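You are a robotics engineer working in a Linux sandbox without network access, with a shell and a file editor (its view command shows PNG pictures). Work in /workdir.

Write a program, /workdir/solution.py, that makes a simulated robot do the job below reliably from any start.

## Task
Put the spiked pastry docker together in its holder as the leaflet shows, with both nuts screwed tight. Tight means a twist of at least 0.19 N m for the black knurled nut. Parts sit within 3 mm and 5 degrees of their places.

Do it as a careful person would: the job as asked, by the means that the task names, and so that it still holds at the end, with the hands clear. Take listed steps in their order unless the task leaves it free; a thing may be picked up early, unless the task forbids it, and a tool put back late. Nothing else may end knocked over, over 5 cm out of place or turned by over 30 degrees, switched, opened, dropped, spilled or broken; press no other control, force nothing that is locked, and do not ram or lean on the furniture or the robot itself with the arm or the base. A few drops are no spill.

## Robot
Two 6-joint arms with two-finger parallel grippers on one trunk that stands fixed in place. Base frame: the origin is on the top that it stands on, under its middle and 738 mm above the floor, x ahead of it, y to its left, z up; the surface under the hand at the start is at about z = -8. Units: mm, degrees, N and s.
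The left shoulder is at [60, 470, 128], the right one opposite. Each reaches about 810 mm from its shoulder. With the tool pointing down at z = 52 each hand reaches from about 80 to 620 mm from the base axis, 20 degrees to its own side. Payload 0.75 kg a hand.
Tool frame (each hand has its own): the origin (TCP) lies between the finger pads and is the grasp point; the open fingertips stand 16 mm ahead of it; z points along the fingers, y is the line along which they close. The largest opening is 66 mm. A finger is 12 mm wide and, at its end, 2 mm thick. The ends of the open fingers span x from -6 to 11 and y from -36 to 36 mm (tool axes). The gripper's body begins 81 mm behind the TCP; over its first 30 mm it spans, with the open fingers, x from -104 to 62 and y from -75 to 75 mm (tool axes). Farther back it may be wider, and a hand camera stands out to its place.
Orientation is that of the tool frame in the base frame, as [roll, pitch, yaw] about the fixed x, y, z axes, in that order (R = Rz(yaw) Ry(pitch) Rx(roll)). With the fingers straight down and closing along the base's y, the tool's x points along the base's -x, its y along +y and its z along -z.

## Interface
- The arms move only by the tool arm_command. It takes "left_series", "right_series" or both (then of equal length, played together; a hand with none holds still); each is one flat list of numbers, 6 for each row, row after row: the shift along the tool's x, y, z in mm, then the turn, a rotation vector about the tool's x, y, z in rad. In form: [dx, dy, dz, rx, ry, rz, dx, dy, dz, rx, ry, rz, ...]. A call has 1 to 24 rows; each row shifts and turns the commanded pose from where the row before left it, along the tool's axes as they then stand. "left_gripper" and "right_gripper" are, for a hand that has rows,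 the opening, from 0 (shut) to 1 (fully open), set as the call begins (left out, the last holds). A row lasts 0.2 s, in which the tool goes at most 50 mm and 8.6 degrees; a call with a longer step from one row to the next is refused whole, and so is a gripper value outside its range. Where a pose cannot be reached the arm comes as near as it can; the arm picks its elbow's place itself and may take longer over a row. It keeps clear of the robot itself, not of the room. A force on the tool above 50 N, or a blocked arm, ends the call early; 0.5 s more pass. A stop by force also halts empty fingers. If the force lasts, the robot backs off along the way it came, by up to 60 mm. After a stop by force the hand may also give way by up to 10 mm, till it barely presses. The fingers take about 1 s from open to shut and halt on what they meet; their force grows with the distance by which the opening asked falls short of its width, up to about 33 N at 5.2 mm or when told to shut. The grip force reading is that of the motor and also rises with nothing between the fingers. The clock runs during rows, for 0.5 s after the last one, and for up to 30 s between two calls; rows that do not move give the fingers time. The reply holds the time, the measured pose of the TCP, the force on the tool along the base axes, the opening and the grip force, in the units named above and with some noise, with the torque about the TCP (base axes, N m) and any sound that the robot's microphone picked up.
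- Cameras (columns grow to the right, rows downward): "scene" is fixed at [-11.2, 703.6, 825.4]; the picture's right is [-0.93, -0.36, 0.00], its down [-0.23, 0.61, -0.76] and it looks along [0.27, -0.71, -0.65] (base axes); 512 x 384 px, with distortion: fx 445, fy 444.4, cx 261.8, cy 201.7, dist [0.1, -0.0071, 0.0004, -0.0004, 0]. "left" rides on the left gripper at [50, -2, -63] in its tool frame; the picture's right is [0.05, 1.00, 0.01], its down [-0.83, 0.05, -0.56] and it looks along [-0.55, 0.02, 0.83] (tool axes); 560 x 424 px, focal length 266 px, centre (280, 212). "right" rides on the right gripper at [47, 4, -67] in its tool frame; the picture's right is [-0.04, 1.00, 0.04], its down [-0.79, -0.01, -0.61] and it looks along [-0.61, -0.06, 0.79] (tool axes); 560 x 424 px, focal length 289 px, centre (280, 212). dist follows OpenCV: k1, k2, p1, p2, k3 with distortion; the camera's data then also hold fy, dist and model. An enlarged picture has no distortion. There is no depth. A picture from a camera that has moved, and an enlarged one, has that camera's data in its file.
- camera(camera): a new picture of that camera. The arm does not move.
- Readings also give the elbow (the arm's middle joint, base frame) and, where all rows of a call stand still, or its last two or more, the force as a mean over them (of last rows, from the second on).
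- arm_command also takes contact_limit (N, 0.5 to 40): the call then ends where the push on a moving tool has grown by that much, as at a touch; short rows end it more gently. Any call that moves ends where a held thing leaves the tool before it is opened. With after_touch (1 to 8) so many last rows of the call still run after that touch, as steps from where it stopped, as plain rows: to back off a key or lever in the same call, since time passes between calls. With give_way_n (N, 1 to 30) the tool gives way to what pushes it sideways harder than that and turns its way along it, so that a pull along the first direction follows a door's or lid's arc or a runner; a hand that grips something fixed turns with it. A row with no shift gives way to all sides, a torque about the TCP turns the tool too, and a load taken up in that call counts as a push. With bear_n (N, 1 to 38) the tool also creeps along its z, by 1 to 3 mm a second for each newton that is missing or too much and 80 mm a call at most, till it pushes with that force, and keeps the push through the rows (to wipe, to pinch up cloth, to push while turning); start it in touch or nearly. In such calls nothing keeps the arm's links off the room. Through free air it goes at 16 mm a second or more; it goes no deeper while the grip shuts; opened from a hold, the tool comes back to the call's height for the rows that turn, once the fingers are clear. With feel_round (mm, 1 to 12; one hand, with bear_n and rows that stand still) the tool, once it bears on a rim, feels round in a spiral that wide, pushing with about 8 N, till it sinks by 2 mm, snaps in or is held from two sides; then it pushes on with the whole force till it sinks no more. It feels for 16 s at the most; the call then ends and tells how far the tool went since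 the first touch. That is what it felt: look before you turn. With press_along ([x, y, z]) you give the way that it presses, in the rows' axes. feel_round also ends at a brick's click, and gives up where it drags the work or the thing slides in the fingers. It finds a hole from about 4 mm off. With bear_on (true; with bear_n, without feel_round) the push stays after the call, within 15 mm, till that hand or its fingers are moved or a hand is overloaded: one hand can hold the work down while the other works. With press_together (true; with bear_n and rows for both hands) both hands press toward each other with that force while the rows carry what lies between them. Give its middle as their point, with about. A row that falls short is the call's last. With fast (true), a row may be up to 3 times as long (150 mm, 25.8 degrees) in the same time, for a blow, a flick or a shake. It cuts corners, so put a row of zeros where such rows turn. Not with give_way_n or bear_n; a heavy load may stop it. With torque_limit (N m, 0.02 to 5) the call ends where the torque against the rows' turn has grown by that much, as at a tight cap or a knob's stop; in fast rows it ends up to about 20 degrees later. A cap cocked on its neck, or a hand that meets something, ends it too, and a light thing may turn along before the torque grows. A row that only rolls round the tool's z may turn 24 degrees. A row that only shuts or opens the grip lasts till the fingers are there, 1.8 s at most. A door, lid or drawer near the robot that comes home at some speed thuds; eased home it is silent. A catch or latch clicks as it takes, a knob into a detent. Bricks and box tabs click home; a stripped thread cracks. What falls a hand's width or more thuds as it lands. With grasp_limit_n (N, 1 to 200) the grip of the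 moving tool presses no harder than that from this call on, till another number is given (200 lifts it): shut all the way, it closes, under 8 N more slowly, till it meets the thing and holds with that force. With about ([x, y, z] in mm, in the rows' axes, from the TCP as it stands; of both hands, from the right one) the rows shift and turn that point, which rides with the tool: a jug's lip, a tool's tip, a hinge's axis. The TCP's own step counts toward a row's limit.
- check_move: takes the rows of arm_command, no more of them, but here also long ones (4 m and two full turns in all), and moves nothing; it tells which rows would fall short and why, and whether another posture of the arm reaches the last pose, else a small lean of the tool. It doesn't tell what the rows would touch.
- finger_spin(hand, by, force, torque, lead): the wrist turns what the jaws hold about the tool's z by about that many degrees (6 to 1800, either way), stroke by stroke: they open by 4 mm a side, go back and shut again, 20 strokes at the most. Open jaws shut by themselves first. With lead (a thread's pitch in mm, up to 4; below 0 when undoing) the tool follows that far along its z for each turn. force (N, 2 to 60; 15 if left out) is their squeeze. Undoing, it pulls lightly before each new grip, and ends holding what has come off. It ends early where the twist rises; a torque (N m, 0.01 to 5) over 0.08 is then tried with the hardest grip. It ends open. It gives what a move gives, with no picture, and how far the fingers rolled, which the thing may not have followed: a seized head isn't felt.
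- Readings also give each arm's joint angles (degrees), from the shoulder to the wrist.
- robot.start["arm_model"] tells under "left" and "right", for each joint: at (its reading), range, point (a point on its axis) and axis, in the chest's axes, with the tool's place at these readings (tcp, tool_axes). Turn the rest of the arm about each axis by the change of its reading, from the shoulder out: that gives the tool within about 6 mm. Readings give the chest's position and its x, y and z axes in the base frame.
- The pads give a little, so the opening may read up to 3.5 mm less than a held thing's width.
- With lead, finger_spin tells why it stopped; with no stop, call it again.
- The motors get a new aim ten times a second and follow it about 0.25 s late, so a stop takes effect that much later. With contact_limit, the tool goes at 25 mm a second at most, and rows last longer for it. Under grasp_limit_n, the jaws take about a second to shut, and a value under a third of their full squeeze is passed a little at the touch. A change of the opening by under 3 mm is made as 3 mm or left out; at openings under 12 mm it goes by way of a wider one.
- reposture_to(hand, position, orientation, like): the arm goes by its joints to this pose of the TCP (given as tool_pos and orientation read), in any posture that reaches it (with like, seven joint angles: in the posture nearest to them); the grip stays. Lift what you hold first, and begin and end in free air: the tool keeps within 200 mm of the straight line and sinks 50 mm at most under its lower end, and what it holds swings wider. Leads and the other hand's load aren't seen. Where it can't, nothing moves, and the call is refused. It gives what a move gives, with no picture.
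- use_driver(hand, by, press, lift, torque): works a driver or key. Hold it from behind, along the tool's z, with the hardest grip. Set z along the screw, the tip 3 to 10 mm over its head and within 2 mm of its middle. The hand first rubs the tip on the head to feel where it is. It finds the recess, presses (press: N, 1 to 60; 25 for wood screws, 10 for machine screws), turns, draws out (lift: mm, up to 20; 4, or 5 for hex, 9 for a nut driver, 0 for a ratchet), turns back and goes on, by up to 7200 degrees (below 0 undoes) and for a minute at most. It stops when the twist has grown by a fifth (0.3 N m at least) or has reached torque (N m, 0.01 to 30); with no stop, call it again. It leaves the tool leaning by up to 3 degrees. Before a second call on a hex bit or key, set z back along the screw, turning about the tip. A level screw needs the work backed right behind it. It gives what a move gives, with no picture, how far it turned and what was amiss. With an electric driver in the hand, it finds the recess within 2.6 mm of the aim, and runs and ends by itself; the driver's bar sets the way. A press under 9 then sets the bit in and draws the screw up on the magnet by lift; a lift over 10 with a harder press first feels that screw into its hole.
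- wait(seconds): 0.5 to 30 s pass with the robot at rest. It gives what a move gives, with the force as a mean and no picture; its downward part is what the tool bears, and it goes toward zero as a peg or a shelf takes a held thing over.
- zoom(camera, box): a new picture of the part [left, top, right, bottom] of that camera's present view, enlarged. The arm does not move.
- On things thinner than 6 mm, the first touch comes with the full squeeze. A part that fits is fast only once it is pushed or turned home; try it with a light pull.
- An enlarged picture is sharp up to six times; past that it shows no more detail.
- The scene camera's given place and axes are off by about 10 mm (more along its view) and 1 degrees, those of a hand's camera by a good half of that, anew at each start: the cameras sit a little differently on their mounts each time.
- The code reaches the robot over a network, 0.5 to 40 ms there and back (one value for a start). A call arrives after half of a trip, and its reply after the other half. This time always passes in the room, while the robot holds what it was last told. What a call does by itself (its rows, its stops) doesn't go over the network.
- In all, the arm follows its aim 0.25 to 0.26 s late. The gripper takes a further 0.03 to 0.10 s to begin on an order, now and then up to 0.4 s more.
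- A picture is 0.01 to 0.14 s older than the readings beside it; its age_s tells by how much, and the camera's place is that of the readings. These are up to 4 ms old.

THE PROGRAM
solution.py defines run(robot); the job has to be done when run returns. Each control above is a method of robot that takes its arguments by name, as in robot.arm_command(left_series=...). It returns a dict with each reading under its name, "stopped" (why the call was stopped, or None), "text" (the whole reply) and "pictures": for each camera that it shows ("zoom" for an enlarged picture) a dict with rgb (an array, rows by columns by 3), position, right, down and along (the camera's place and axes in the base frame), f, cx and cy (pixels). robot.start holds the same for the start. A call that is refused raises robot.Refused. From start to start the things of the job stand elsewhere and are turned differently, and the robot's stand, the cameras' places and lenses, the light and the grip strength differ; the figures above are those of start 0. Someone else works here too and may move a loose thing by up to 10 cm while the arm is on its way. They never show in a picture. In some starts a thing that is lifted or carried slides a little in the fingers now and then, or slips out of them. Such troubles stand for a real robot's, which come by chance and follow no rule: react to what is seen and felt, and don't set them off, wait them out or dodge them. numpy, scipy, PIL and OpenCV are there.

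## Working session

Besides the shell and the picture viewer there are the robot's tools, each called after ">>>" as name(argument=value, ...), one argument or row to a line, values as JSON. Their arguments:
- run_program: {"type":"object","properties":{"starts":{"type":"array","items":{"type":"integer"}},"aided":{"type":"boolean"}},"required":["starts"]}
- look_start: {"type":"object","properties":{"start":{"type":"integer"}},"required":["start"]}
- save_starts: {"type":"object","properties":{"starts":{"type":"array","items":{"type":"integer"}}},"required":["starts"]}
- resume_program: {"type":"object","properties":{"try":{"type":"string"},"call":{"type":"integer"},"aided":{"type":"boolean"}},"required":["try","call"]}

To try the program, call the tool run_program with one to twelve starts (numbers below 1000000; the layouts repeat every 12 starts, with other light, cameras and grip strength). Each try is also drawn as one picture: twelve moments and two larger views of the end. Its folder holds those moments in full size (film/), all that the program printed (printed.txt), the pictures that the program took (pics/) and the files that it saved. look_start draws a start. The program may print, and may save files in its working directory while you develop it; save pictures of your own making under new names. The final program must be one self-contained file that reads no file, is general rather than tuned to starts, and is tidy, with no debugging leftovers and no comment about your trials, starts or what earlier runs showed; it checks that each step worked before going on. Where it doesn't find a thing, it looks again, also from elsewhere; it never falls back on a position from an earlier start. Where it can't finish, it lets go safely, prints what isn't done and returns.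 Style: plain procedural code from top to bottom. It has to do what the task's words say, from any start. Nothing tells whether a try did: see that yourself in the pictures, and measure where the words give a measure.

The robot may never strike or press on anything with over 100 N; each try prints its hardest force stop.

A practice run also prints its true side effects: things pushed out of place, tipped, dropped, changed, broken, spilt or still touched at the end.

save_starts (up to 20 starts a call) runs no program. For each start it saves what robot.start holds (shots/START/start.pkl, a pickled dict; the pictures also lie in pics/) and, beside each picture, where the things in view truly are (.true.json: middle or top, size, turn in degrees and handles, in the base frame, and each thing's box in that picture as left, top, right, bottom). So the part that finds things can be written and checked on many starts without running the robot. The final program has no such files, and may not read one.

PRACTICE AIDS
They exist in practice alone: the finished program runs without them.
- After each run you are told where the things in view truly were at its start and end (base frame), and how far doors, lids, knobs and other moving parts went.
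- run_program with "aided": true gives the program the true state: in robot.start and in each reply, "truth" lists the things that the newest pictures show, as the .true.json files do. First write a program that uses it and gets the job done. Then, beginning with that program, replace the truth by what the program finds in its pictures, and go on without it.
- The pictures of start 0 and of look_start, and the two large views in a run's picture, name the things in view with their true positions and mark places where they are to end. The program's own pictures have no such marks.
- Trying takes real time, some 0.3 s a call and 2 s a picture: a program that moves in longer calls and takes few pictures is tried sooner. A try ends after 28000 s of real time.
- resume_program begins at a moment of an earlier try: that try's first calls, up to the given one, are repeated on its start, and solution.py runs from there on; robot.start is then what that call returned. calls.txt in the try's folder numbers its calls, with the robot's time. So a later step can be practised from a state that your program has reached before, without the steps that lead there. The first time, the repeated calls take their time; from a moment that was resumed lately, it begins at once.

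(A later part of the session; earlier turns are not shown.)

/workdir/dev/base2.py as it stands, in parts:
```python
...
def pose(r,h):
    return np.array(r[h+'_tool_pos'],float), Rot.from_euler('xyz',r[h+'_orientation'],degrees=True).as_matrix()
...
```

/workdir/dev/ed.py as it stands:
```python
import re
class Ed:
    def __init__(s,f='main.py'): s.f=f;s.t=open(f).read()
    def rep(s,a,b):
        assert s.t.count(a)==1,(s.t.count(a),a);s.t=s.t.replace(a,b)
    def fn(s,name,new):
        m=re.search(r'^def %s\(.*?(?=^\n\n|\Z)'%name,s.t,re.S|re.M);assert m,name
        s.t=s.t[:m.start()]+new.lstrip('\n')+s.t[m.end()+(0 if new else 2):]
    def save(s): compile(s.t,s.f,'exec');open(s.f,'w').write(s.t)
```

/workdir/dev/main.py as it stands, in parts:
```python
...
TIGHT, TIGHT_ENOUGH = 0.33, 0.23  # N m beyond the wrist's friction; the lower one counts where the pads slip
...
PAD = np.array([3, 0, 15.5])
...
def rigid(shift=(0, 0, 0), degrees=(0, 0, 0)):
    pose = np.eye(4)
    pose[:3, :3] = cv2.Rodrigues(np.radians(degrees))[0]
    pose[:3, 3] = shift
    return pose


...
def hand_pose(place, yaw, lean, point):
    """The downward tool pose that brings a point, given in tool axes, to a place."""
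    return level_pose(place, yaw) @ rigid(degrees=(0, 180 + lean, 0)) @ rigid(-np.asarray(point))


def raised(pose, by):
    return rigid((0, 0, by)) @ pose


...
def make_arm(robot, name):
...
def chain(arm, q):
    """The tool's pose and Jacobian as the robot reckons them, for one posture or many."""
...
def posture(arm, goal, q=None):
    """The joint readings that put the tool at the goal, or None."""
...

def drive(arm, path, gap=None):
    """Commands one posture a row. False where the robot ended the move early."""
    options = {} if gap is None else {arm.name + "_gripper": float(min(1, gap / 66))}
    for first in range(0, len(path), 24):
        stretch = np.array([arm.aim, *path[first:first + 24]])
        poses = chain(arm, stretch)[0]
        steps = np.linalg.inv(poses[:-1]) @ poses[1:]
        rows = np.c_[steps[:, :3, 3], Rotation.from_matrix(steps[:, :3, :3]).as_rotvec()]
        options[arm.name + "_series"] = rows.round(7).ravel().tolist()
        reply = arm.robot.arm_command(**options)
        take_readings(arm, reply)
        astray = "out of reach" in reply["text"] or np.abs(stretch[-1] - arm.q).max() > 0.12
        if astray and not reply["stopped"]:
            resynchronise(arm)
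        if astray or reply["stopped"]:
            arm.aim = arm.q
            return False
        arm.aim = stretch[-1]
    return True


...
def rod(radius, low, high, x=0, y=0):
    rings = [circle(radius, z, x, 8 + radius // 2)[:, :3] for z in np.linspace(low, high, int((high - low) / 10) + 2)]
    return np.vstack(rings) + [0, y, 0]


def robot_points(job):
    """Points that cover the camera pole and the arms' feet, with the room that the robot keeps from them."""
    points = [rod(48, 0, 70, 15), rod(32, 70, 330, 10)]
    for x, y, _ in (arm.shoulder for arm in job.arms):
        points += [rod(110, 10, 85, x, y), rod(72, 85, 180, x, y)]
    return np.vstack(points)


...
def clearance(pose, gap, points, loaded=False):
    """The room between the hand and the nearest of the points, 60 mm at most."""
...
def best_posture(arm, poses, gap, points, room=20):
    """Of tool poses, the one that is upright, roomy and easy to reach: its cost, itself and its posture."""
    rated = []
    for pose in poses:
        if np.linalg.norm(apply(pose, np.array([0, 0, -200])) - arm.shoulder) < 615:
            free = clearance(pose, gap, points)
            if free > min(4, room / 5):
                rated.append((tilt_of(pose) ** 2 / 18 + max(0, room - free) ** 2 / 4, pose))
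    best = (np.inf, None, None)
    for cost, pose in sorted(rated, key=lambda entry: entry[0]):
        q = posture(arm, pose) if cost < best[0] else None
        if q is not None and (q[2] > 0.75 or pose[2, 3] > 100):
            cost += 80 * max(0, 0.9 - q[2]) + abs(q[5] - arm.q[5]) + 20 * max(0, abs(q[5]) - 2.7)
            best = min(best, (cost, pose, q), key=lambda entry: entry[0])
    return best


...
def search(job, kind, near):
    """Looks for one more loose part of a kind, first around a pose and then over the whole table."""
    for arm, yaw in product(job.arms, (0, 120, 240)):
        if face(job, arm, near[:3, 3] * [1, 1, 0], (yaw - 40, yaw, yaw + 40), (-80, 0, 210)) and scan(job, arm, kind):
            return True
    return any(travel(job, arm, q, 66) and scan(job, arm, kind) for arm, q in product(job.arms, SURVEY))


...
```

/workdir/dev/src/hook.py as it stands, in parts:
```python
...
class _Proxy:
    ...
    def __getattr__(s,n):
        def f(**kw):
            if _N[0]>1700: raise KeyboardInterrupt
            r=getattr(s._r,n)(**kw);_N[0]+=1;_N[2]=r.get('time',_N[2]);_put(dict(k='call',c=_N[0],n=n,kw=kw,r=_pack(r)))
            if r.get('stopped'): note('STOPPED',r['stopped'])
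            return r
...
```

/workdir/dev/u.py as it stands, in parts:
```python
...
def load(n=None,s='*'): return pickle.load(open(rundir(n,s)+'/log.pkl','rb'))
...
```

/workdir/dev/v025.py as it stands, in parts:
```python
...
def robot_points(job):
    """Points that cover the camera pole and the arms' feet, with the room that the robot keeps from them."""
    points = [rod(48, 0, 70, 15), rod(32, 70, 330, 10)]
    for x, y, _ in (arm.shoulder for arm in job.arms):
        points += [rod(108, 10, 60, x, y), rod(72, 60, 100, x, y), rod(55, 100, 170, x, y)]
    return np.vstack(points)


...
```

```bash
cd /workdir/dev && cat > src/probe.py <<'E'


def run(robot):
    import pickle
    job = Record(arms=[make_arm(robot, name) for name in ("right", "left")], sightings=[], scale=1.0,
                 frame=None, loose=[], mounted=[], clutter=None)
    arm=job.arms[0];out=[];F=open('probe.pkl','wb');n=0
    for bearing,z in ((55,-6),(10,-6),(85,-6),(55,45)):
        u=np.array([np.cos(np.radians(bearing)),np.sin(np.radians(bearing)),0])
        for lean in (0,24,-24,34,-34,12,-12)[:7 if (bearing,z)==(55,-6) else 3]:
            for yaw in range(0,360,15 if bearing==55 else 30):
                at=lambda r,h: hand_pose(arm.shoulder*[1,1,0]+r*u+[0,0,h],bearing+yaw,lean,PAD)
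                q=posture(arm,at(240,z))
                if q is None: continue
                path=np.linspace(arm.aim,q,5)
                poses=np.array(list(chain(arm,path)[0])+[at(r,z) for r in range(200,100,-5)])
                steps = np.linalg.inv(poses[:-1]) @ poses[1:]
                rows = np.c_[steps[:, :3, 3], Rotation.from_matrix(steps[:, :3, :3]).as_rotvec()]
                try: r=robot.check_move(right_series=rows.round(6).ravel().tolist())
                except robot.Refused as e: print(e);continue
                n+=1
                if n<4: print({k:v for k,v in r.items() if k!='pictures'})
                pickle.dump(dict(bearing=bearing,z=z,lean=lean,yaw=yaw,poses=poses[1:],text=r['text']),F);F.flush()
    print(n)
E
cat main.py src/probe.py > ../solution.py
```

```text
(no output)
```

>>> run_program(
  starts=[0],
  aided=true,
)

```text
start 0: the program ran to its end; ended at 9 s after 280 calls; force stops 0; side effects: none; picture: runs/026_start0/film.png
truly, at the start (base frame, mm): spiked wheel middle [225.0, -403.0, 0.0], turned 76.0 degrees; blue spacer middle [336.0, -254.0, -3.0], turned -163.0 degrees; spiked wheel middle [99.0, -237.0, 0.0], turned 112.0 degrees; blue spacer middle [207.0, 19.0, -3.0], turned 54.0 degrees; spiked wheel middle [364.0, -16.0, 0.0], turned 102.0 degrees; blue spacer middle [431.0, 96.0, -3.0], turned 160.0 degrees; spiked wheel middle [283.0, -336.0, 0.0], turned -93.0 degrees; side arm middle [147.0, -348.0, 12.0], turned 127.0 degrees; black knurled nut middle [393.0, -312.0, -1.0], turned -46.0 degrees; black knurled nut middle [114.0, -84.0, -1.0], turned -104.0 degrees; chestnut paste roll middle [413.0, 432.0, 14.0], turned -34.0 degrees; clear barrel middle [335.0, 373.0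, 17.0], turned -63.0 degrees; paste board middle [413.0, 432.0, -5.0], turned -34.0 degrees; red seal ring middle [315.0, 455.0, -5.0]; piston middle [422.0, 327.0, 33.0], turned -104.0 degrees; press leaflet middle [573.0, 614.0, 115.0], turned -92.0 degrees
truly, at the end (base frame, mm): spiked wheel middle [225.0, -403.0, 0.0], turned 76.0 degrees; blue spacer middle [336.0, -254.0, -3.0], turned -163.0 degrees; spiked wheel middle [99.0, -237.0, 0.0], turned 112.0 degrees; blue spacer middle [207.0, 19.0, -3.0], turned 54.0 degrees; spiked wheel middle [364.0, -16.0, 0.0], turned 102.0 degrees; blue spacer middle [431.0, 96.0, -3.0], turned 160.0 degrees; spiked wheel middle [283.0, -336.0, 0.0], turned -93.0 degrees; side arm middle [147.0, -348.0, 12.0], turned 127.0 degrees; black knurled nut middle [393.0, -312.0, -1.0], turned -46.0 degrees; black knurled nut middle [114.0, -84.0, -1.0], turned -104.0 degrees; chestnut paste roll middle [413.0, 432.0, 14.0], turned -34.0 degrees; clear barrel middle [335.0, 373.0, 17.0], turned -63.0 degrees; paste board middle [413.0, 432.0, -5.0], turned -34.0 degrees; red seal ring middle [315.0, 455.0, -5.0]; piston middle [422.0, 327.0, 33.0], turned -104.0 degrees; press leaflet middle [573.0, 614.0, 115.0], turned -92.0 degrees
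st pose from here)", 'right hand would fall short': "row 14, 15, 16, 17, 18, 19, 20, 21, 22, 23, 24 (row 14: the arm would meet the robot's body; short by 4.0 mm and 0.0 degrees; no clear posture reaches the last pose from here)", 'truth': [{'name': 'spiked wheel', 'centre': [225.0, -403.0, 0.0], 'size': [47.0, 47.0, 15.0], 'yaw': 76.0, 'tilt': 0, 'foot_top_z': [-8.0, 7.0]}, {'name': 'blue spacer', 'centre': [336.0, -254.0, -3.0], 'size': [21.0, 21.0, 9.0], 'yaw': -163.0, 'tilt': 0, 'foot_top_z': [-8.0, 2.0]}, {'name': 'spiked wheel', 'centre': [99.0, -237.0, 0.0], 'size': [47.0, 47.0, 15.0], 'yaw': 112.0, 'tilt': 0, 'foot_top_z': [-8.0, 7.0]}, {'name': 'blue spacer', 'centre': [207.0, 19.0, -3.0], 'size': [21.0, 21.0, 9.0], 'yaw': 54.0, 'tilt': 0, 'foot_top_z': [-8.0, 2.0]}, {'name': 'spiked wheel', 'centre': [364.0, -16.0, 0.0], 'size': [47.0, 47.0, 15.0], 'yaw': 102.0, 'tilt': 0, 'foot_top_z': [-8.0, 7.0]}, {'name': 'blue spacer', 'centre': [431.0, 96.0, -3.0], 'size': [21.0, 21.0, 9.0], 'yaw': 160.0, 'tilt': 0, 'foot_top_z': [-8.0, 2.0]}, {'name': 'spiked wheel', 'centre': [283.0, -336.0, 0.0], 'size': [47.0, 47.0, 15.0], 'yaw': -93.0, 'tilt': 0, 'foot_top_z': [-8.0, 7.0]}, {'name': 'side arm', 'centre': [147.0, -348.0, 12.0], 'size': [81.0, 24.0, 7.0], 'yaw': 127.0, 'tilt': 0, 'foot_top_z': [8.0, 15.0]}, {'name': 'black knurled nut', 'centre': [393.0, -312.0, -1.0], 'size': [24.0, 24.0, 13.0], 'yaw': -46.0, 'tilt': 0, 'foot_top_z': [-8.0, 6.0]}, {'name': 'black knurled nut', 'centre': [114.0, -84.0, -1.0], 'size': [24.0, 24.0, 13.0], 'yaw': -104.0, 'tilt': 0, 'foot_top_z': [-8.0, 6.0]}, {'name': 'chestnut paste roll', 'centre': [413.0, 432.0, 14.0], 'size': [36.0, 36.0, 34.0], 'yaw': -34.0, 'tilt': 0, 'foot_top_z': [-3.0, 31.0]}, {'name': 'clear barrel', 'centre': [335.0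, 373.0, 17.0], 'size': [49.0, 49.0, 50.0], 'yaw': -63.0, 'tilt': 0, 'foot_top_z': [-8.0, 42.0]}, {'name': 'paste board', 'centre': [413.0, 432.0, -5.0], 'size': [53.0, 53.0, 4.0], 'yaw': -34.0, 'tilt': 0, 'foot_top_z': [-8.0, -3.0]}, {'name': 'red seal ring', 'centre': [315.0, 455.0, -5.0], 'corners': [[342.0, 451.0, -7.0], [326.0, 481.0, -2.0], [289.0, 464.0, -7.0], [308.0, 429.0, -2.0]], 'top_z': -2.0}, {'name': 'piston', 'centre': [422.0, 327.0, 33.0], 'size': [37.0, 37.0, 81.0], 'yaw': -104.0, 'tilt': 0, 'foot_top_z': [-8.0, 73.0]}, {'name': 'press leaflet', 'centre': [573.0, 614.0, 115.0], 'size': [388.0, 178.0, 245.0], 'yaw': -92.0, 'tilt': 0, 'foot_top_z': [-8.0, 238.0]}]}
280
```

```bash
cd /workdir/dev && cat > t22.py <<'E'
from u import *
import re,collections
exec(open('main.py').read())
f=open('/workdir/runs/026_start0/probe.pkl','rb');D=[]
while True:
    try: D.append(pickle.load(f))
    except Exception: break
T=collections.defaultdict(list);B=[]
for d in D:
    m=re.search(r'\(row (\d+): ([^;]*); short by ([\d.]+)',d['text'])
    if not m: T[d['bearing'],d['z'],d['lean']].append('%d:ok'%d['yaw']);continue
    k=int(m[1]);r=200-5*(k-5)+float(m[3])
    body='body' in m[2]
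    T[d['bearing'],d['z'],d['lean']].append('%d:%s%d%s'%(d['yaw'],'>' if k<=5 else '',r,'' if body else '('+m[2][:9]+')'))
    if body and k>5:
        u=d['poses'][5][:3,3]-d['poses'][6][:3,3];B.append((d,rigid(u/5*float(m[3]))@d['poses'][k-1]))
if __name__=='__main__':
  for k,v in T.items(): print(k,' '.join(v))
E
python t22.py
```

```text
(55, -6, 0) 0:162 15:160 30:159 45:160 60:172 75:179 90:175 105:176 120:184 135:174 150:163 165:167 195:165 210:151 225:166 240:176 255:186 270:186 285:185 300:180 315:170 330:157 345:157
(55, -6, 24) 0:ok 15:ok 30:118 45:130 60:145 75:160 90:174 105:188 120:202 135:>208 150:>234 210:>208 225:>205 240:>207 255:196 270:187 285:171 300:158 315:144 330:128 345:114
(55, -6, -24) 30:196 45:197 60:>204 75:196 90:186 105:172 120:161 135:148 150:134 210:120 225:132 240:149 255:163 270:178 285:189 300:200 315:202 330:192
(55, -6, 34) 0:ok 15:ok 30:ok 45:120 60:134 75:150 90:166 105:186 120:>204 135:>222 150:>208 210:>210 225:>226 240:>216 255:196 270:183 285:163 300:150 315:135 330:120 345:ok
(55, -6, -34) 30:>206 45:>216 60:>213 75:196 90:185 105:166 120:153 135:139 150:125 210:111 225:124 240:139 255:154 270:170 285:188 300:201 315:>216 330:>212
(55, -6, 12) 0:117 15:114 30:129 45:144 60:160 75:169 90:180 105:188 120:195 135:192 150:>212 165:>232 195:>239 210:>222 225:181 240:194 255:195 270:186 285:178 300:168 315:158 330:143 345:128
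(55, -6, -12) 0:191 15:191 30:183 45:175 60:188 75:192 90:185 105:172 120:170 135:162 150:148 165:132 195:119 210:133 225:149 240:163 255:172 270:177 285:189 300:193 315:185 330:171 345:183
(10, -6, 0) 0:157 30:157 60:173 90:177 120:176 150:158 210:163 240:177 270:176 300:174 330:154
(10, -6, 24) 0:ok 30:129 60:158 90:183 120:>205 150:>241 210:>209 240:196 270:178 300:152 330:128
(10, -6, -24) 30:191 60:196 90:178 120:155 150:132 210:134 240:160 270:184 300:200 330:189
(85, -6, 0) 0:159 30:157 60:178 90:184 120:172 150:158 210:163 240:183 270:183 300:168 330:157
(85, -6, 24) 0:ok 30:130 60:157 90:183 120:>206 150:>214 210:>240 240:194 270:175 300:149 330:124
(85, -6, -24) 30:192 60:192 90:174 120:150 150:128 210:135 240:159 270:185 300:199 330:190
(55, 45, 0) 0:120 15:117 30:129 45:144 60:156 75:162 90:163 105:164 120:165 135:160 150:150 165:136 195:131 210:135 225:150 240:162 255:165 270:163 285:163 300:162 315:155 330:144 345:131
(55, 45, 24) 0:115 15:112 30:124 45:132 60:142 75:153 90:160 105:167 120:178 135:182 150:175 165:>205 195:199 210:167 225:178 240:181 255:177 270:165 285:159 300:152 315:142 330:135 345:125
(55, 45, -24) 0:150 15:145 30:153 45:168 60:175 75:173 90:165 105:159 120:154 135:144 150:134 165:124 195:111 210:123 225:131 240:146 255:155 270:160 285:167 300:175 315:174 330:165 345:151
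```

```bash
cd /workdir/dev && cat > t23.py <<'E'
from t22 import *
sh=np.array([60,-470.])
def cl(R): 
    pts=np.vstack([rod(r,a,b,*sh) for r,a,b in R])
    return np.array([clearance(raised(P,8),66,pts) for d,P in B])
res=[]
for R1,H1,R2,H2 in product((80,90,100),(70,80,90,100),(50,60,70),(160,190)):
    c=cl([(R1,10,H1),(R2,H1,H2)]);res.append((c.std(),R1,H1,R2,H2,np.percentile(c,[0,10,50,90,100]).round()))
for r in sorted(res,key=lambda r:r[0]):
    if r[5][1]>1: print(r)
for R in ([(108,10,60),(72,60,100),(55,100,170)],[(100,10,85),(68,85,190)],[(110,10,85),(72,85,180)]): print(R,np.percentile(cl(R),[0,10,50,90,100]).round())
E
python t23.py | (head -12; echo; tail -3)
```

```text
(np.float64(6.177269951629669), 90, 90, 50, 160, array([ 0.,  3., 12., 20., 24.]))
(np.float64(6.260324049333604), 90, 90, 50, 190, array([ 0.,  2., 12., 20., 24.]))
(np.float64(6.497464624338163), 90, 80, 50, 160, array([ 0.,  4., 14., 22., 26.]))
(np.float64(6.582992082179588), 90, 80, 50, 190, array([ 0.,  2., 14., 22., 26.]))
(np.float64(7.468193070902542), 90, 70, 50, 160, array([ 0.,  5., 16., 25., 30.]))
(np.float64(7.566551312601032), 90, 70, 50, 190, array([ 0.,  3., 16., 25., 30.]))
(np.float64(8.298636083472738), 80, 100, 50, 160, array([ 0.,  7., 20., 30., 34.]))
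(np.float64(8.314305422119524), 80, 90, 50, 160, array([ 0.,  7., 21., 30., 34.]))
(np.float64(8.43212464020663), 80, 100, 50, 190, array([ 0.,  7., 20., 30., 34.]))
(np.float64(8.463314322720546), 80, 90, 50, 190, array([ 0.,  7., 21., 30., 34.]))
(np.float64(8.64052797632592), 80, 80, 50, 160, array([ 0.,  7., 23., 31., 35.]))
(np.float64(8.789493962211152), 80, 80, 50, 190, array([ 0.,  7., 23., 31., 35.]))
```

```bash
cd /workdir/dev && python - <<'E'
from ed import *
e=Ed()
e.rep("[rod(110, 10, 85, x, y), rod(72, 85, 180, x, y)]","[rod(108, 10, 60, x, y), rod(72, 60, 100, x, y), rod(55, 100, 170, x, y)]")
e.rep('''        poses = chain(arm, stretch)[0]
        steps = np.linalg.inv(poses[:-1]) @ poses[1:]
        rows = np.c_[steps[:, :3, 3], Rotation.from_matrix(steps[:, :3, :3]).as_rotvec()]
        options[arm.name + "_series"] = rows.round(7).ravel().tolist()
        reply = arm.robot.arm_command(**options)
''','''        reply = arm.robot.arm_command(**series(arm, chain(arm, stretch)[0]), **options)
''')
e.rep('''def drive(arm, path, gap=None):''','''def series(arm, poses):
    steps = np.linalg.inv(poses[:-1]) @ poses[1:]
    rows = np.c_[steps[:, :3, 3], Rotation.from_matrix(steps[:, :3, :3]).as_rotvec()]
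    return {arm.name + "_series": rows.round(7).ravel().tolist()}


def allowed(arm, q):
    """Whether the robot, which keeps the hand off the arm's foot, lets it into a posture and a little farther."""
    poses = chain(arm, np.linspace(arm.aim, q, 5))[0]
    inward = (arm.shoulder - poses[-1, :3, 3]) * [1, 1, 0]
    if np.linalg.norm(inward) > 240:
        return True
    poses[-1, :3, 3] += 8 * inward / np.linalg.norm(inward)
    return "4 (row" not in arm.robot.check_move(**series(arm, poses))["text"]


def drive(arm, path, gap=None):''')
e.rep("if q is not None and (q[2] > 0.75 or pose[2, 3] > 100):","if q is not None and (q[2] > 0.75 or pose[2, 3] > 100) and allowed(arm, q):")
e.save()
E
python - <<'E'
import pickle
f=open('/workdir/runs/026_start0/probe.pkl','rb');D=[]
while True:
    try: D.append(pickle.load(f))
    except Exception: break
import re
print({re.sub(r'[\d.]+(, [\d]+)*','#',d['text']) for d in D})
print([d['text'] for d in D if '24 (' not in d['text'] and 'short' in d['text']][:3])
E
```

```text
{'every row is in reach', "right hand would fall short: row # (row #: the arm would meet the robot's body; short by # mm and # degrees; no clear posture reaches the last pose from here; it does with the tool turned by [-###] degrees about the base axes)", "right hand would fall short: row # (row #: the arm would meet the robot's body; short by # mm and # degrees; no clear posture reaches the last pose from here; it does with the tool turned by [##, -#] degrees about the base axes)", "right hand would fall short: row # (row #: the arm would meet the robot's body; short by # mm and # degrees; no clear posture reaches the last pose from here; it does with the tool turned by [-#, -##] degrees about the base axes)", "right hand would fall short: row # (row #: the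 arm would meet the robot's body; short by # mm and # degrees; no clear posture reaches the last pose from here; it does with the tool turned by [-##, -#] degrees about the base axes)", "right hand would fall short: row # (row #: the arm would meet the robot's body; short by # mm and # degrees; no clear posture reaches the last pose from here)"}
[]
```

```bash
cd /workdir/dev && python - <<'E'
import pickle,re
f=open('/workdir/runs/026_start0/probe.pkl','rb');D=[]
while True:
    try: D.append(pickle.load(f))
    except Exception: break
for d in D:
    m=re.search(r'short: row ([\d, ]+) \(',d['text'])
    if m:
        k=[int(x) for x in m[1].split(',')]
        if len(k)!=k[-1]-k[0]+1 or k[0]<5: print(d['bearing'],d['z'],d['lean'],d['yaw'],k[:5],len(k))
E
```

```text
55 -6 24 210 [4, 5, 6, 7, 8] 21
55 -6 34 150 [4, 5, 6, 7, 8] 21
55 -6 34 210 [4, 5, 6, 7, 8] 21
10 -6 24 210 [4, 5, 6, 7, 8] 21
85 -6 24 150 [4, 5, 6, 7, 8] 21
```

```bash
cd /workdir/dev && sed -i 's/if _N\[0\]>1700/if _N[0]>2400/' src/hook.py && cat main.py src/hook.py > ../solution.py && python -c "exec(open('../solution.py').read())" && rm -f log.pkl
```

```text
(no output)
```

>>> run_program(
  starts=[49,50,51,52,54,55],
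  aided=true,
)

```text
start 49: the program ran to its end; ended at 1102 s after 1243 calls; force stops 0; side effects: none; picture: runs/027_start49/film.png
truly, at the start (base frame, mm): spiked wheel middle [519.0, 122.0, 0.0], turned 174.0 degrees; blue spacer middle [184.0, -455.0, -3.0], turned -46.0 degrees; spiked wheel middle [348.0, 161.0, 0.0], turned -149.0 degrees; blue spacer middle [229.0, 51.0, -3.0], turned 77.0 degrees; spiked wheel middle [221.0, -117.0, 0.0], turned -29.0 degrees; blue spacer middle [248.0, -337.0, -3.0], turned 173.0 degrees; spiked wheel middle [267.0, 136.0, 0.0], turned -66.0 degrees; side arm middle [129.0, -282.0, 11.0], turned -176.0 degrees; black knurled nut middle [265.0, 24.0, -1.0], turned -139.0 degrees; black knurled nut middle [90.0, -167.0, -1.0], turned 178.0 degrees; docker frame middle [288.0, -151.0, 68.0], turned -97.0 degrees; brass thumb nut middle [364.0, 283.0, -2.0], turned -85.0 degrees; brass thumb nut middle [313.0, 351.0, -2.0], turned -55.0 degrees; guide bush middle [232.0, 349.0, 0.0], turned -86.0 degrees; docker leaflet middle [572.0, -194.0, 121.0], turned -99.0 degrees; clear barrel middle [380.0, 389.0, 16.0], turned -105.0 degrees
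truly, at the end (base frame, mm): spiked wheel middle [299.0, -60.0, 47.0], turned 139.0 degrees; spiked wheel middle [300.0, -60.0, 74.0], turned -31.0 degrees; blue spacer middle [300.0, -60.0, 60.0], turned -138.0 degrees; spiked wheel middle [300.0, -59.0, 19.0], turned -78.0 degrees; spiked wheel middle [299.0, -60.0, 102.0], turned -76.0 degrees; side arm middle [295.0, -92.0, 117.0], turned -97.0 degrees; black knurled nut middle [291.0, -123.0, 128.0], turned 7.0 degrees; black knurled nut middle [299.0, -60.0, 128.0], turned -62.0 degrees; catch cup middle [250.0, 505.0, 2.0], turned -94.0 degrees; perforated die middle [242.0, 422.0, 7.0], turned -67.0 degrees; red seal ring middle [353.0, 486.0, -5.0]; clear barrel middle [380.0, 389.0, 16.0], turned -105.0 degrees; chestnut paste roll middle [463.0, 484.0, 13.0], turned -97.0 degrees; press base middle [341.0, 670.0, 79.0], turned -63.0 degrees; brass thumb nut middle [313.0, 351.0, -2.0], turned -55.0 degrees; guide bush middle [232.0, 349.0, 0.0], turned -86.0 degrees
The docker is put together and both nuts are tight.

start 50: the program ran to its end; ended at 1043 s after 1281 calls; force stops 0; side effects: none; picture: runs/027_start50/film.png
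truly, at the start (base frame, mm): spiked wheel middle [363.0, -65.0, 6.0], turned 164.0 degrees; blue spacer middle [313.0, -565.0, 3.0], turned -79.0 degrees; spiked wheel middle [381.0, -183.0, 6.0], turned -52.0 degrees; blue spacer middle [145.0, -304.0, 3.0], turned 147.0 degrees; spiked wheel middle [182.0, -392.0, 6.0], turned -171.0 degrees; blue spacer middle [190.0, -201.0, 3.0], turned -172.0 degrees; spiked wheel middle [312.0, 77.0, 6.0], turned -80.0 degrees; side arm middle [267.0, -505.0, 16.0], turned -66.0 degrees; black knurled nut middle [187.0, -30.0, 5.0], turned 48.0 degrees; black knurled nut middle [180.0, -131.0, 5.0], turned 125.0 degrees; docker frame middle [295.0, -264.0, 70.0], turned -94.0 degrees; chestnut paste roll middle [437.0, 419.0, 21.0], turned -69.0 degrees; paste board middle [437.0, 419.0, 0.0], turned -69.0 degrees; press base middle [309.0, 563.0, 92.0], turned -153.0 degrees; press leaflet middle [616.0, 514.0, 122.0], turned -97.0 degrees; red seal ring middle [364.0, 376.0, 1.0]
truly, at the end (base frame, mm): spiked wheel middle [302.0, -179.0, 24.0], turned -102.0 degrees; spiked wheel middle [302.0, -179.0, 49.0], turned -104.0 degrees; spiked wheel middle [302.0, -179.0, 101.0], turned -153.0 degrees; spiked wheel middle [302.0, -179.0, 75.0], turned -164.0 degrees; side arm middle [299.0, -208.0, 114.0], turned -95.0 degrees; black knurled nut middle [301.0, -179.0, 125.0], turned -104.0 degrees; black knurled nut middle [297.0, -238.0, 125.0], turned 35.0 degrees; press base middle [309.0, 563.0, 92.0], turned -153.0 degrees; short rest middle [256.0, -503.0, 5.0], turned -119.0 degrees; catch cup middle [281.0, 397.0, 9.0], turned -87.0 degrees; chestnut paste roll middle [437.0, 419.0, 21.0], turned -69.0 degrees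; red seal ring middle [364.0, 376.0, 1.0]; clear barrel middle [310.0, 316.0, 24.0], turned -106.0 degrees; paste board middle [437.0, 419.0, 0.0], turned -69.0 degrees; docker frame middle [294.0, -264.0, 70.0], turned -95.0 degrees; barrel shelf middle [361.0, 724.0, 17.0], turned -4.0 degrees
The docker is put together and both nuts are tight.

start 51: the program ran to its end; ended at 1207 s after 1292 calls; force stops 0; side effects: none; picture: runs/027_start51/film.png
truly, at the start (base frame, mm): spiked wheel middle [242.0, 126.0, 7.0], turned -13.0 degrees; blue spacer middle [208.0, -204.0, 4.0], turned 39.0 degrees; spiked wheel middle [396.0, -35.0, 7.0], turned 167.0 degrees; blue spacer middle [377.0, -166.0, 4.0], turned -47.0 degrees; spiked wheel middle [388.0, 115.0, 7.0], turned 119.0 degrees; blue spacer middle [269.0, 38.0, 4.0], turned 14.0 degrees; spiked wheel middle [286.0, -27.0, 7.0], turned 33.0 degrees; side arm middle [187.0, -292.0, 19.0], turned 171.0 degrees; black knurled nut middle [194.0, -76.0, 6.0], turned 70.0 degrees; black knurled nut middle [333.0, -450.0, 6.0], turned -15.0 degrees; docker frame middle [328.0, -176.0, 69.0], turned -88.0 degrees; brass thumb nut middle [373.0, 265.0, 6.0], turned -83.0 degrees; brass thumb nut middle [294.0, 326.0, 6.0], turned -72.0 degrees; guide bush middle [240.0, 315.0, 9.0], turned -107.0 degrees; short rest middle [194.0, -285.0, 7.0], turned -107.0 degrees; docker leaflet middle [587.0, -228.0, 129.0], turned -100.0 degrees
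truly, at the end (base frame, mm): spiked wheel middle [325.0, -93.0, 99.0], turned -5.0 degrees; spiked wheel middle [326.0, -93.0, 25.0], turned 40.0 degrees; spiked wheel middle [325.0, -93.0, 74.0], turned 84.0 degrees; blue spacer middle [326.0, -92.0, 62.0], turned 114.0 degrees; spiked wheel middle [326.0, -93.0, 49.0], turned 174.0 degrees; side arm middle [325.0, -121.0, 113.0], turned 91.0 degrees; black knurled nut middle [327.0, -150.0, 123.0], turned -175.0 degrees; black knurled nut middle [326.0, -93.0, 123.0], turned 123.0 degrees; clear barrel middle [314.0, 400.0, 26.0], turned -101.0 degrees; red seal ring middle [317.0, 504.0, 2.0]; chestnut paste roll middle [398.0, 454.0, 22.0], turned -103.0 degrees; catch cup middle [195.0, 508.0, 10.0], turned -120.0 degrees; perforated die middle [211.0, 390.0, 15.0], turned -114.0 degrees; paste board middle [398.0, 454.0, 2.0], turned -103.0 degrees; piston middle [394.0, 364.0, 44.0], turned -122.0 degrees; press base middle [264.0, 682.0, 87.0], turned -82.0 degrees
The docker is put together and both nuts are tight.

start 52: the program ran to its end; ended at 1191 s after 1282 calls; force stops 0; side effects: none; picture: runs/027_start52/film.png
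truly, at the start (base frame, mm): spiked wheel middle [245.0, 44.0, 1.0], turned 34.0 degrees; blue spacer middle [129.0, 39.0, -2.0], turned 115.0 degrees; spiked wheel middle [235.0, -49.0, 1.0], turned 72.0 degrees; blue spacer middle [527.0, -222.0, -2.0], turned -28.0 degrees; spiked wheel middle [193.0, -245.0, 1.0], turned 66.0 degrees; blue spacer middle [163.0, -175.0, -2.0], turned -151.0 degrees; spiked wheel middle [377.0, 129.0, 1.0], turned -108.0 degrees; side arm middle [192.0, -339.0, 12.0], turned 164.0 degrees; black knurled nut middle [404.0, -49.0, 0.0], turned 81.0 degrees; black knurled nut middle [108.0, 85.0, 0.0], turned 37.0 degrees; docker frame middle [310.0, -112.0, 63.0], turned -87.0 degrees; docker leaflet middle [566.0, 11.0, 117.0], turned -88.0 degrees; short rest middle [191.0, -332.0, 1.0], turned -111.0 degrees; brass thumb nut middle [369.0, 341.0, 0.0], turned -137.0 degrees; brass thumb nut middle [277.0, 341.0, 0.0], turned -102.0 degrees; round knob middle [433.0, 351.0, 5.0], turned -82.0 degrees
truly, at the end (base frame, mm): spiked wheel middle [307.0, -28.0, 44.0], turned 176.0 degrees; spiked wheel middle [307.0, -28.0, 94.0], turned -22.0 degrees; spiked wheel middle [306.0, -28.0, 19.0], turned -139.0 degrees; spiked wheel middle [307.0, -28.0, 69.0], turned -121.0 degrees; side arm middle [307.0, -57.0, 107.0], turned 92.0 degrees; black knurled nut middle [309.0, -86.0, 118.0], turned -20.0 degrees; black knurled nut middle [306.0, -28.0, 118.0], turned -135.0 degrees; clear barrel middle [312.0, 458.0, 17.0], turned -99.0 degrees; red seal ring middle [259.0, 521.0, -3.0]; perforated die middle [242.0, 426.0, 9.0], turned -72.0 degrees; chestnut paste roll middle [394.0, 564.0, 13.0], turned -96.0 degrees; piston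 middle [402.0, 479.0, 34.0], turned -112.0 degrees; paste board middle [394.0, 564.0, -5.0], turned -96.0 degrees; catch cup middle [166.0, 588.0, 4.0], turned -36.0 degrees; brass thumb nut middle [277.0, 341.0, 0.0], turned -102.0 degrees; guide bush middle [156.0, 383.0, 3.0], turned -137.0 degrees
The docker is put together and both nuts are tight.

start 54: the program ran to its end; ended at 1078 s after 1144 calls; force stops 0; side effects: none; picture: runs/027_start54/film.png
truly, at the start (base frame, mm): spiked wheel middle [209.0, 166.0, 3.0], turned 17.0 degrees; blue spacer middle [410.0, -50.0, 0.0], turned -122.0 degrees; spiked wheel middle [151.0, -157.0, 3.0], turned -12.0 degrees; blue spacer middle [334.0, 31.0, 0.0], turned 174.0 degrees; spiked wheel middle [335.0, 122.0, 3.0], turned -54.0 degrees; blue spacer middle [134.0, 24.0, 0.0], turned -147.0 degrees; spiked wheel middle [220.0, -309.0, 3.0], turned 18.0 degrees; side arm middle [220.0, -399.0, 14.0], turned 25.0 degrees; black knurled nut middle [343.0, -263.0, 2.0], turned 113.0 degrees; black knurled nut middle [378.0, -147.0, 2.0], turned 10.0 degrees; chestnut paste roll middle [449.0, 455.0, 16.0], turned -96.0 degrees; clear barrel middle [342.0, 395.0, 20.0], turned -75.0 degrees; red seal ring middle [359.0, 483.0, -2.0]; paste board middle [449.0, 455.0, -3.0], turned -96.0 degrees; piston middle [480.0, 382.0, 35.0], turned -65.0 degrees; docker frame middle [282.0, -149.0, 66.0], turned -95.0 degrees
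truly, at the end (base frame, mm): spiked wheel middle [290.0, -65.0, 71.0], turned -166.0 degrees; blue spacer middle [290.0, -64.0, 33.0], turned 12.0 degrees; spiked wheel middle [290.0, -64.0, 20.0], turned 78.0 degrees; blue spacer middle [290.0, -65.0, 84.0], turned 169.0 degrees; spiked wheel middle [290.0, -65.0, 97.0], turned 106.0 degrees; blue spacer middle [289.0, -64.0, 58.0], turned -16.0 degrees; spiked wheel middle [289.0, -65.0, 46.0], turned -149.0 degrees; side arm middle [287.0, -93.0, 111.0], turned 84.0 degrees; black knurled nut middle [290.0, -64.0, 121.0], turned 147.0 degrees; black knurled nut middle [284.0, -123.0, 121.0], turned 113.0 degrees; catch cup middle [235.0, 523.0, 5.0], turned -76.0 degrees; perforated die middle [247.0, 428.0, 9.0], turned -115.0 degrees; clear barrel middle [342.0, 395.0, 20.0], turned -75.0 degrees; red seal ring middle [359.0, 483.0, -2.0]; short rest middle [220.0, -399.0, 2.0], turned -65.0 degrees; chestnut paste roll middle [449.0, 455.0, 16.0], turned -96.0 degrees
The docker is put together and both nuts are tight.

start 55: the program ran to its end; ended at 1188 s after 1396 calls; force stops 0; side effects: none; picture: runs/027_start55/film.png
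truly, at the start (base frame, mm): spiked wheel middle [261.0, 249.0, 0.0], turned -5.0 degrees; blue spacer middle [201.0, -237.0, -4.0], turned 139.0 degrees; spiked wheel middle [122.0, -75.0, 0.0], turned 159.0 degrees; blue spacer middle [379.0, 186.0, -4.0], turned 44.0 degrees; spiked wheel middle [412.0, 50.0, 0.0], turned -112.0 degrees; blue spacer middle [150.0, -191.0, -4.0], turned -113.0 degrees; spiked wheel middle [281.0, -417.0, 0.0], turned 85.0 degrees; side arm middle [205.0, -139.0, 9.0], turned -110.0 degrees; black knurled nut middle [391.0, -66.0, -1.0], turned 20.0 degrees; black knurled nut middle [298.0, -256.0, -1.0], turned -122.0 degrees; docker frame middle [294.0, -64.0, 66.0], turned -92.0 degrees; short rest middle [195.0, -138.0, -2.0], turned -63.0 degrees; docker leaflet middle [563.0, -116.0, 120.0], turned -89.0 degrees; round knob middle [425.0, 354.0, 4.0], turned -84.0 degrees; brass thumb nut middle [331.0, 365.0, -2.0], turned -116.0 degrees; brass thumb nut middle [296.0, 435.0, -2.0], turned -51.0 degrees
truly, at the end (base frame, mm): spiked wheel middle [298.0, 25.0, 45.0], turned 49.0 degrees; spiked wheel middle [299.0, 25.0, 18.0], turned 168.0 degrees; blue spacer middle [299.0, 25.0, 32.0], turned 48.0 degrees; spiked wheel middle [298.0, 25.0, 72.0], turned -86.0 degrees; spiked wheel middle [298.0, 25.0, 99.0], turned -146.0 degrees; side arm middle [297.0, -6.0, 113.0], turned -93.0 degrees; black knurled nut middle [295.0, -37.0, 125.0], turned 168.0 degrees; black knurled nut middle [298.0, 25.0, 125.0], turned -40.0 degrees; clear barrel middle [331.0, 513.0, 14.0], turned -50.0 degrees; perforated die middle [205.0, 486.0, 5.0], turned -95.0 degrees; brass thumb nut middle [296.0, 435.0, -2.0], turned -51.0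 degrees; catch cup middle [191.0, 568.0, 1.0], turned -69.0 degrees; red seal ring middle [361.0, 586.0, -6.0]; piston middle [456.0, 475.0, 35.0], turned -116.0 degrees; guide bush middle [177.0, 402.0, 0.0], turned -77.0 degrees; brass thumb nut middle [331.0, 365.0, -2.0], turned -116.0 degrees
The docker is put together and both nuts are tight.
```

```bash
cd /workdir/dev; cp main.py v027.py; cat > odd.sh <<'E'
#!/bin/bash
# only the lines of sum.py that show something unusual
python sum.py "$@" | sed -E 's/ s0\.[0-9]+//g' | grep -vE '^ [0-9]+ mount [a-z ]+ [0-9.]+ [0-9]+: (pick . [-0-9. ]+put_down )?pick . [-0-9. ]+thread L L insp <[-0-9. ]+t[0-3]\.[0-9]$' | sed -E 's/TIGHT \[([-0-9.]+, ){4}/T[/' | cut -c1-600
E
chmod +x odd.sh; ./odd.sh 27
```

```text
===== 49 | scale 1.07 frame <294.5 -60.0 0.0 y-94 t0.0 s1.069> 97  10 | scale 1.07 frame <300.1 -60.6 -0.2 y-96 t0.4 s1.069> 122 10
 832 screw 0: T[0.25, 0.36, 0.42, 0.51] fr 0.07 insp <299.7 -59.5 145.1 t1.6
 1010 mount nut 60 136: pick r 265.3 23.8 14.0 FAIL@1025 pick r 264.7 23.8 15.0 search FAIL@1030 pick r 222.8 -58.3 15.0 thread L L insp <292.2 -122.8 150.9 t1.1
 1079 screw 60: T[0.09, 0.11, 0.43, 0.43] fr 0.08 insp <292.2 -123.4 145.6 t0.9  1243 cpu 36.09
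===== 50 | scale 0.99 frame <300.1 -176.9 0.0 y-92 t0.0> 97  10 | scale 0.99 frame <305.3 -177.7 -0.1 y-94 t0.4> 120 10
 834 screw 0: T[0.38, 0.41, 0.45, 0.53] fr 0.09 insp <305.1 -176.7 133.9 t1.4
 1079 screw 60: T[0.34, 0.36, 0.42, 0.48] fr 0.07 insp <300.3 -236.3 133.7 t2.1  1281 cpu 36.38
===== 51 | scale 0.96 frame <320.0 -95.3 0.0 y-86 t0.0> 111 10 | scale 0.97 frame <325.0 -95.1 0.2 y-89 t0.4> 136 10
 501 mount wheel 0 86: pick l 386.7 112.8 16.0 put_down  520 STOPPED stopped in row 1 (left hand): the held thing left the tool; th lower!520 [ -0.86 0.53 -50.15] pick r 139.7 -5.0 15.5 search FAIL@531 pick r 150.0 -13.4 15.5 thread L L insp <322.8 -94.5 83.0 t0.9
 824 screw 0: T[0.1, 0.33, 0.42, 0.4] fr 0.06 insp <324.8 -93.0 130.4 t3.0
 1083 screw 60: T[0.36, 0.39, 0.47, 0.49] fr 0.06 insp <325.2 -151.9 131.3 t1.3  1292 cpu 39.02
===== 52 | scale 0.97 frame <306.9 -26.9 0.0 y-86 t0.0> 98  10 | scale 0.97 frame <308.5 -28.0 -0.2 y-87 t0.4> 127 10
 714 mount nut 0 136: pick r 108.6 85.1 14.0 thread L lower!772 [ 0.31 0.84 -1.34] L insp <307.4 -27.7 138.6 t0.5
 780 screw 0: T[0.35, 0.37, 0.46, 0.46] fr 0.08 insp <308.1 -27.5 132.4 t0.9
 1043 screw 60: T[0.34, 0.39, 0.44, 0.5] fr 0.1 insp <311.0 -85.6 131.7 t1.1  1282 cpu 37.49
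===== 54 | scale 0.99 frame <285.2 -69.0 0.0 y-96 t0.0> 100 10 | scale 0.99 frame <286.4 -69.2 -0.3 y-96 t0.3> 125 10
 747 screw 0: T[0.27, 0.3, 0.4, 0.46] fr 0.06 insp <285.0 -68.7 134.0 t0.9
 964 screw 60: T[0.3, 0.39, 0.43, 0.51] fr 0.06 insp <279.3 -127.3 134.2 t1.2  1144 cpu 36.02
===== 55 | scale 1.04 frame <290.0 24.4 0.0 y-90 t0.0 s1.039> 93  10 | scale 1.04 frame <294.6 25.3 -0.2 y-92 t0.2 s1.039> 127 10
 676 mount spacer 0 96: pick r 145.5 -189.4 10.0 thread L lower!718 [-0.47 -0.74 -0.85] L insp <293.1 26.6 99.4 t1.3
 917 screw 0: T[0.28, 0.35, 0.42, 0.45] fr 0.07 insp <293.8 25.5 141.2 t1.1
 1182 screw 60: T[0.36, 0.38, 0.46, 0.56] fr 0.07 insp <291.3 -36.9 141.0 t0.9  1396 cpu 39.06
```

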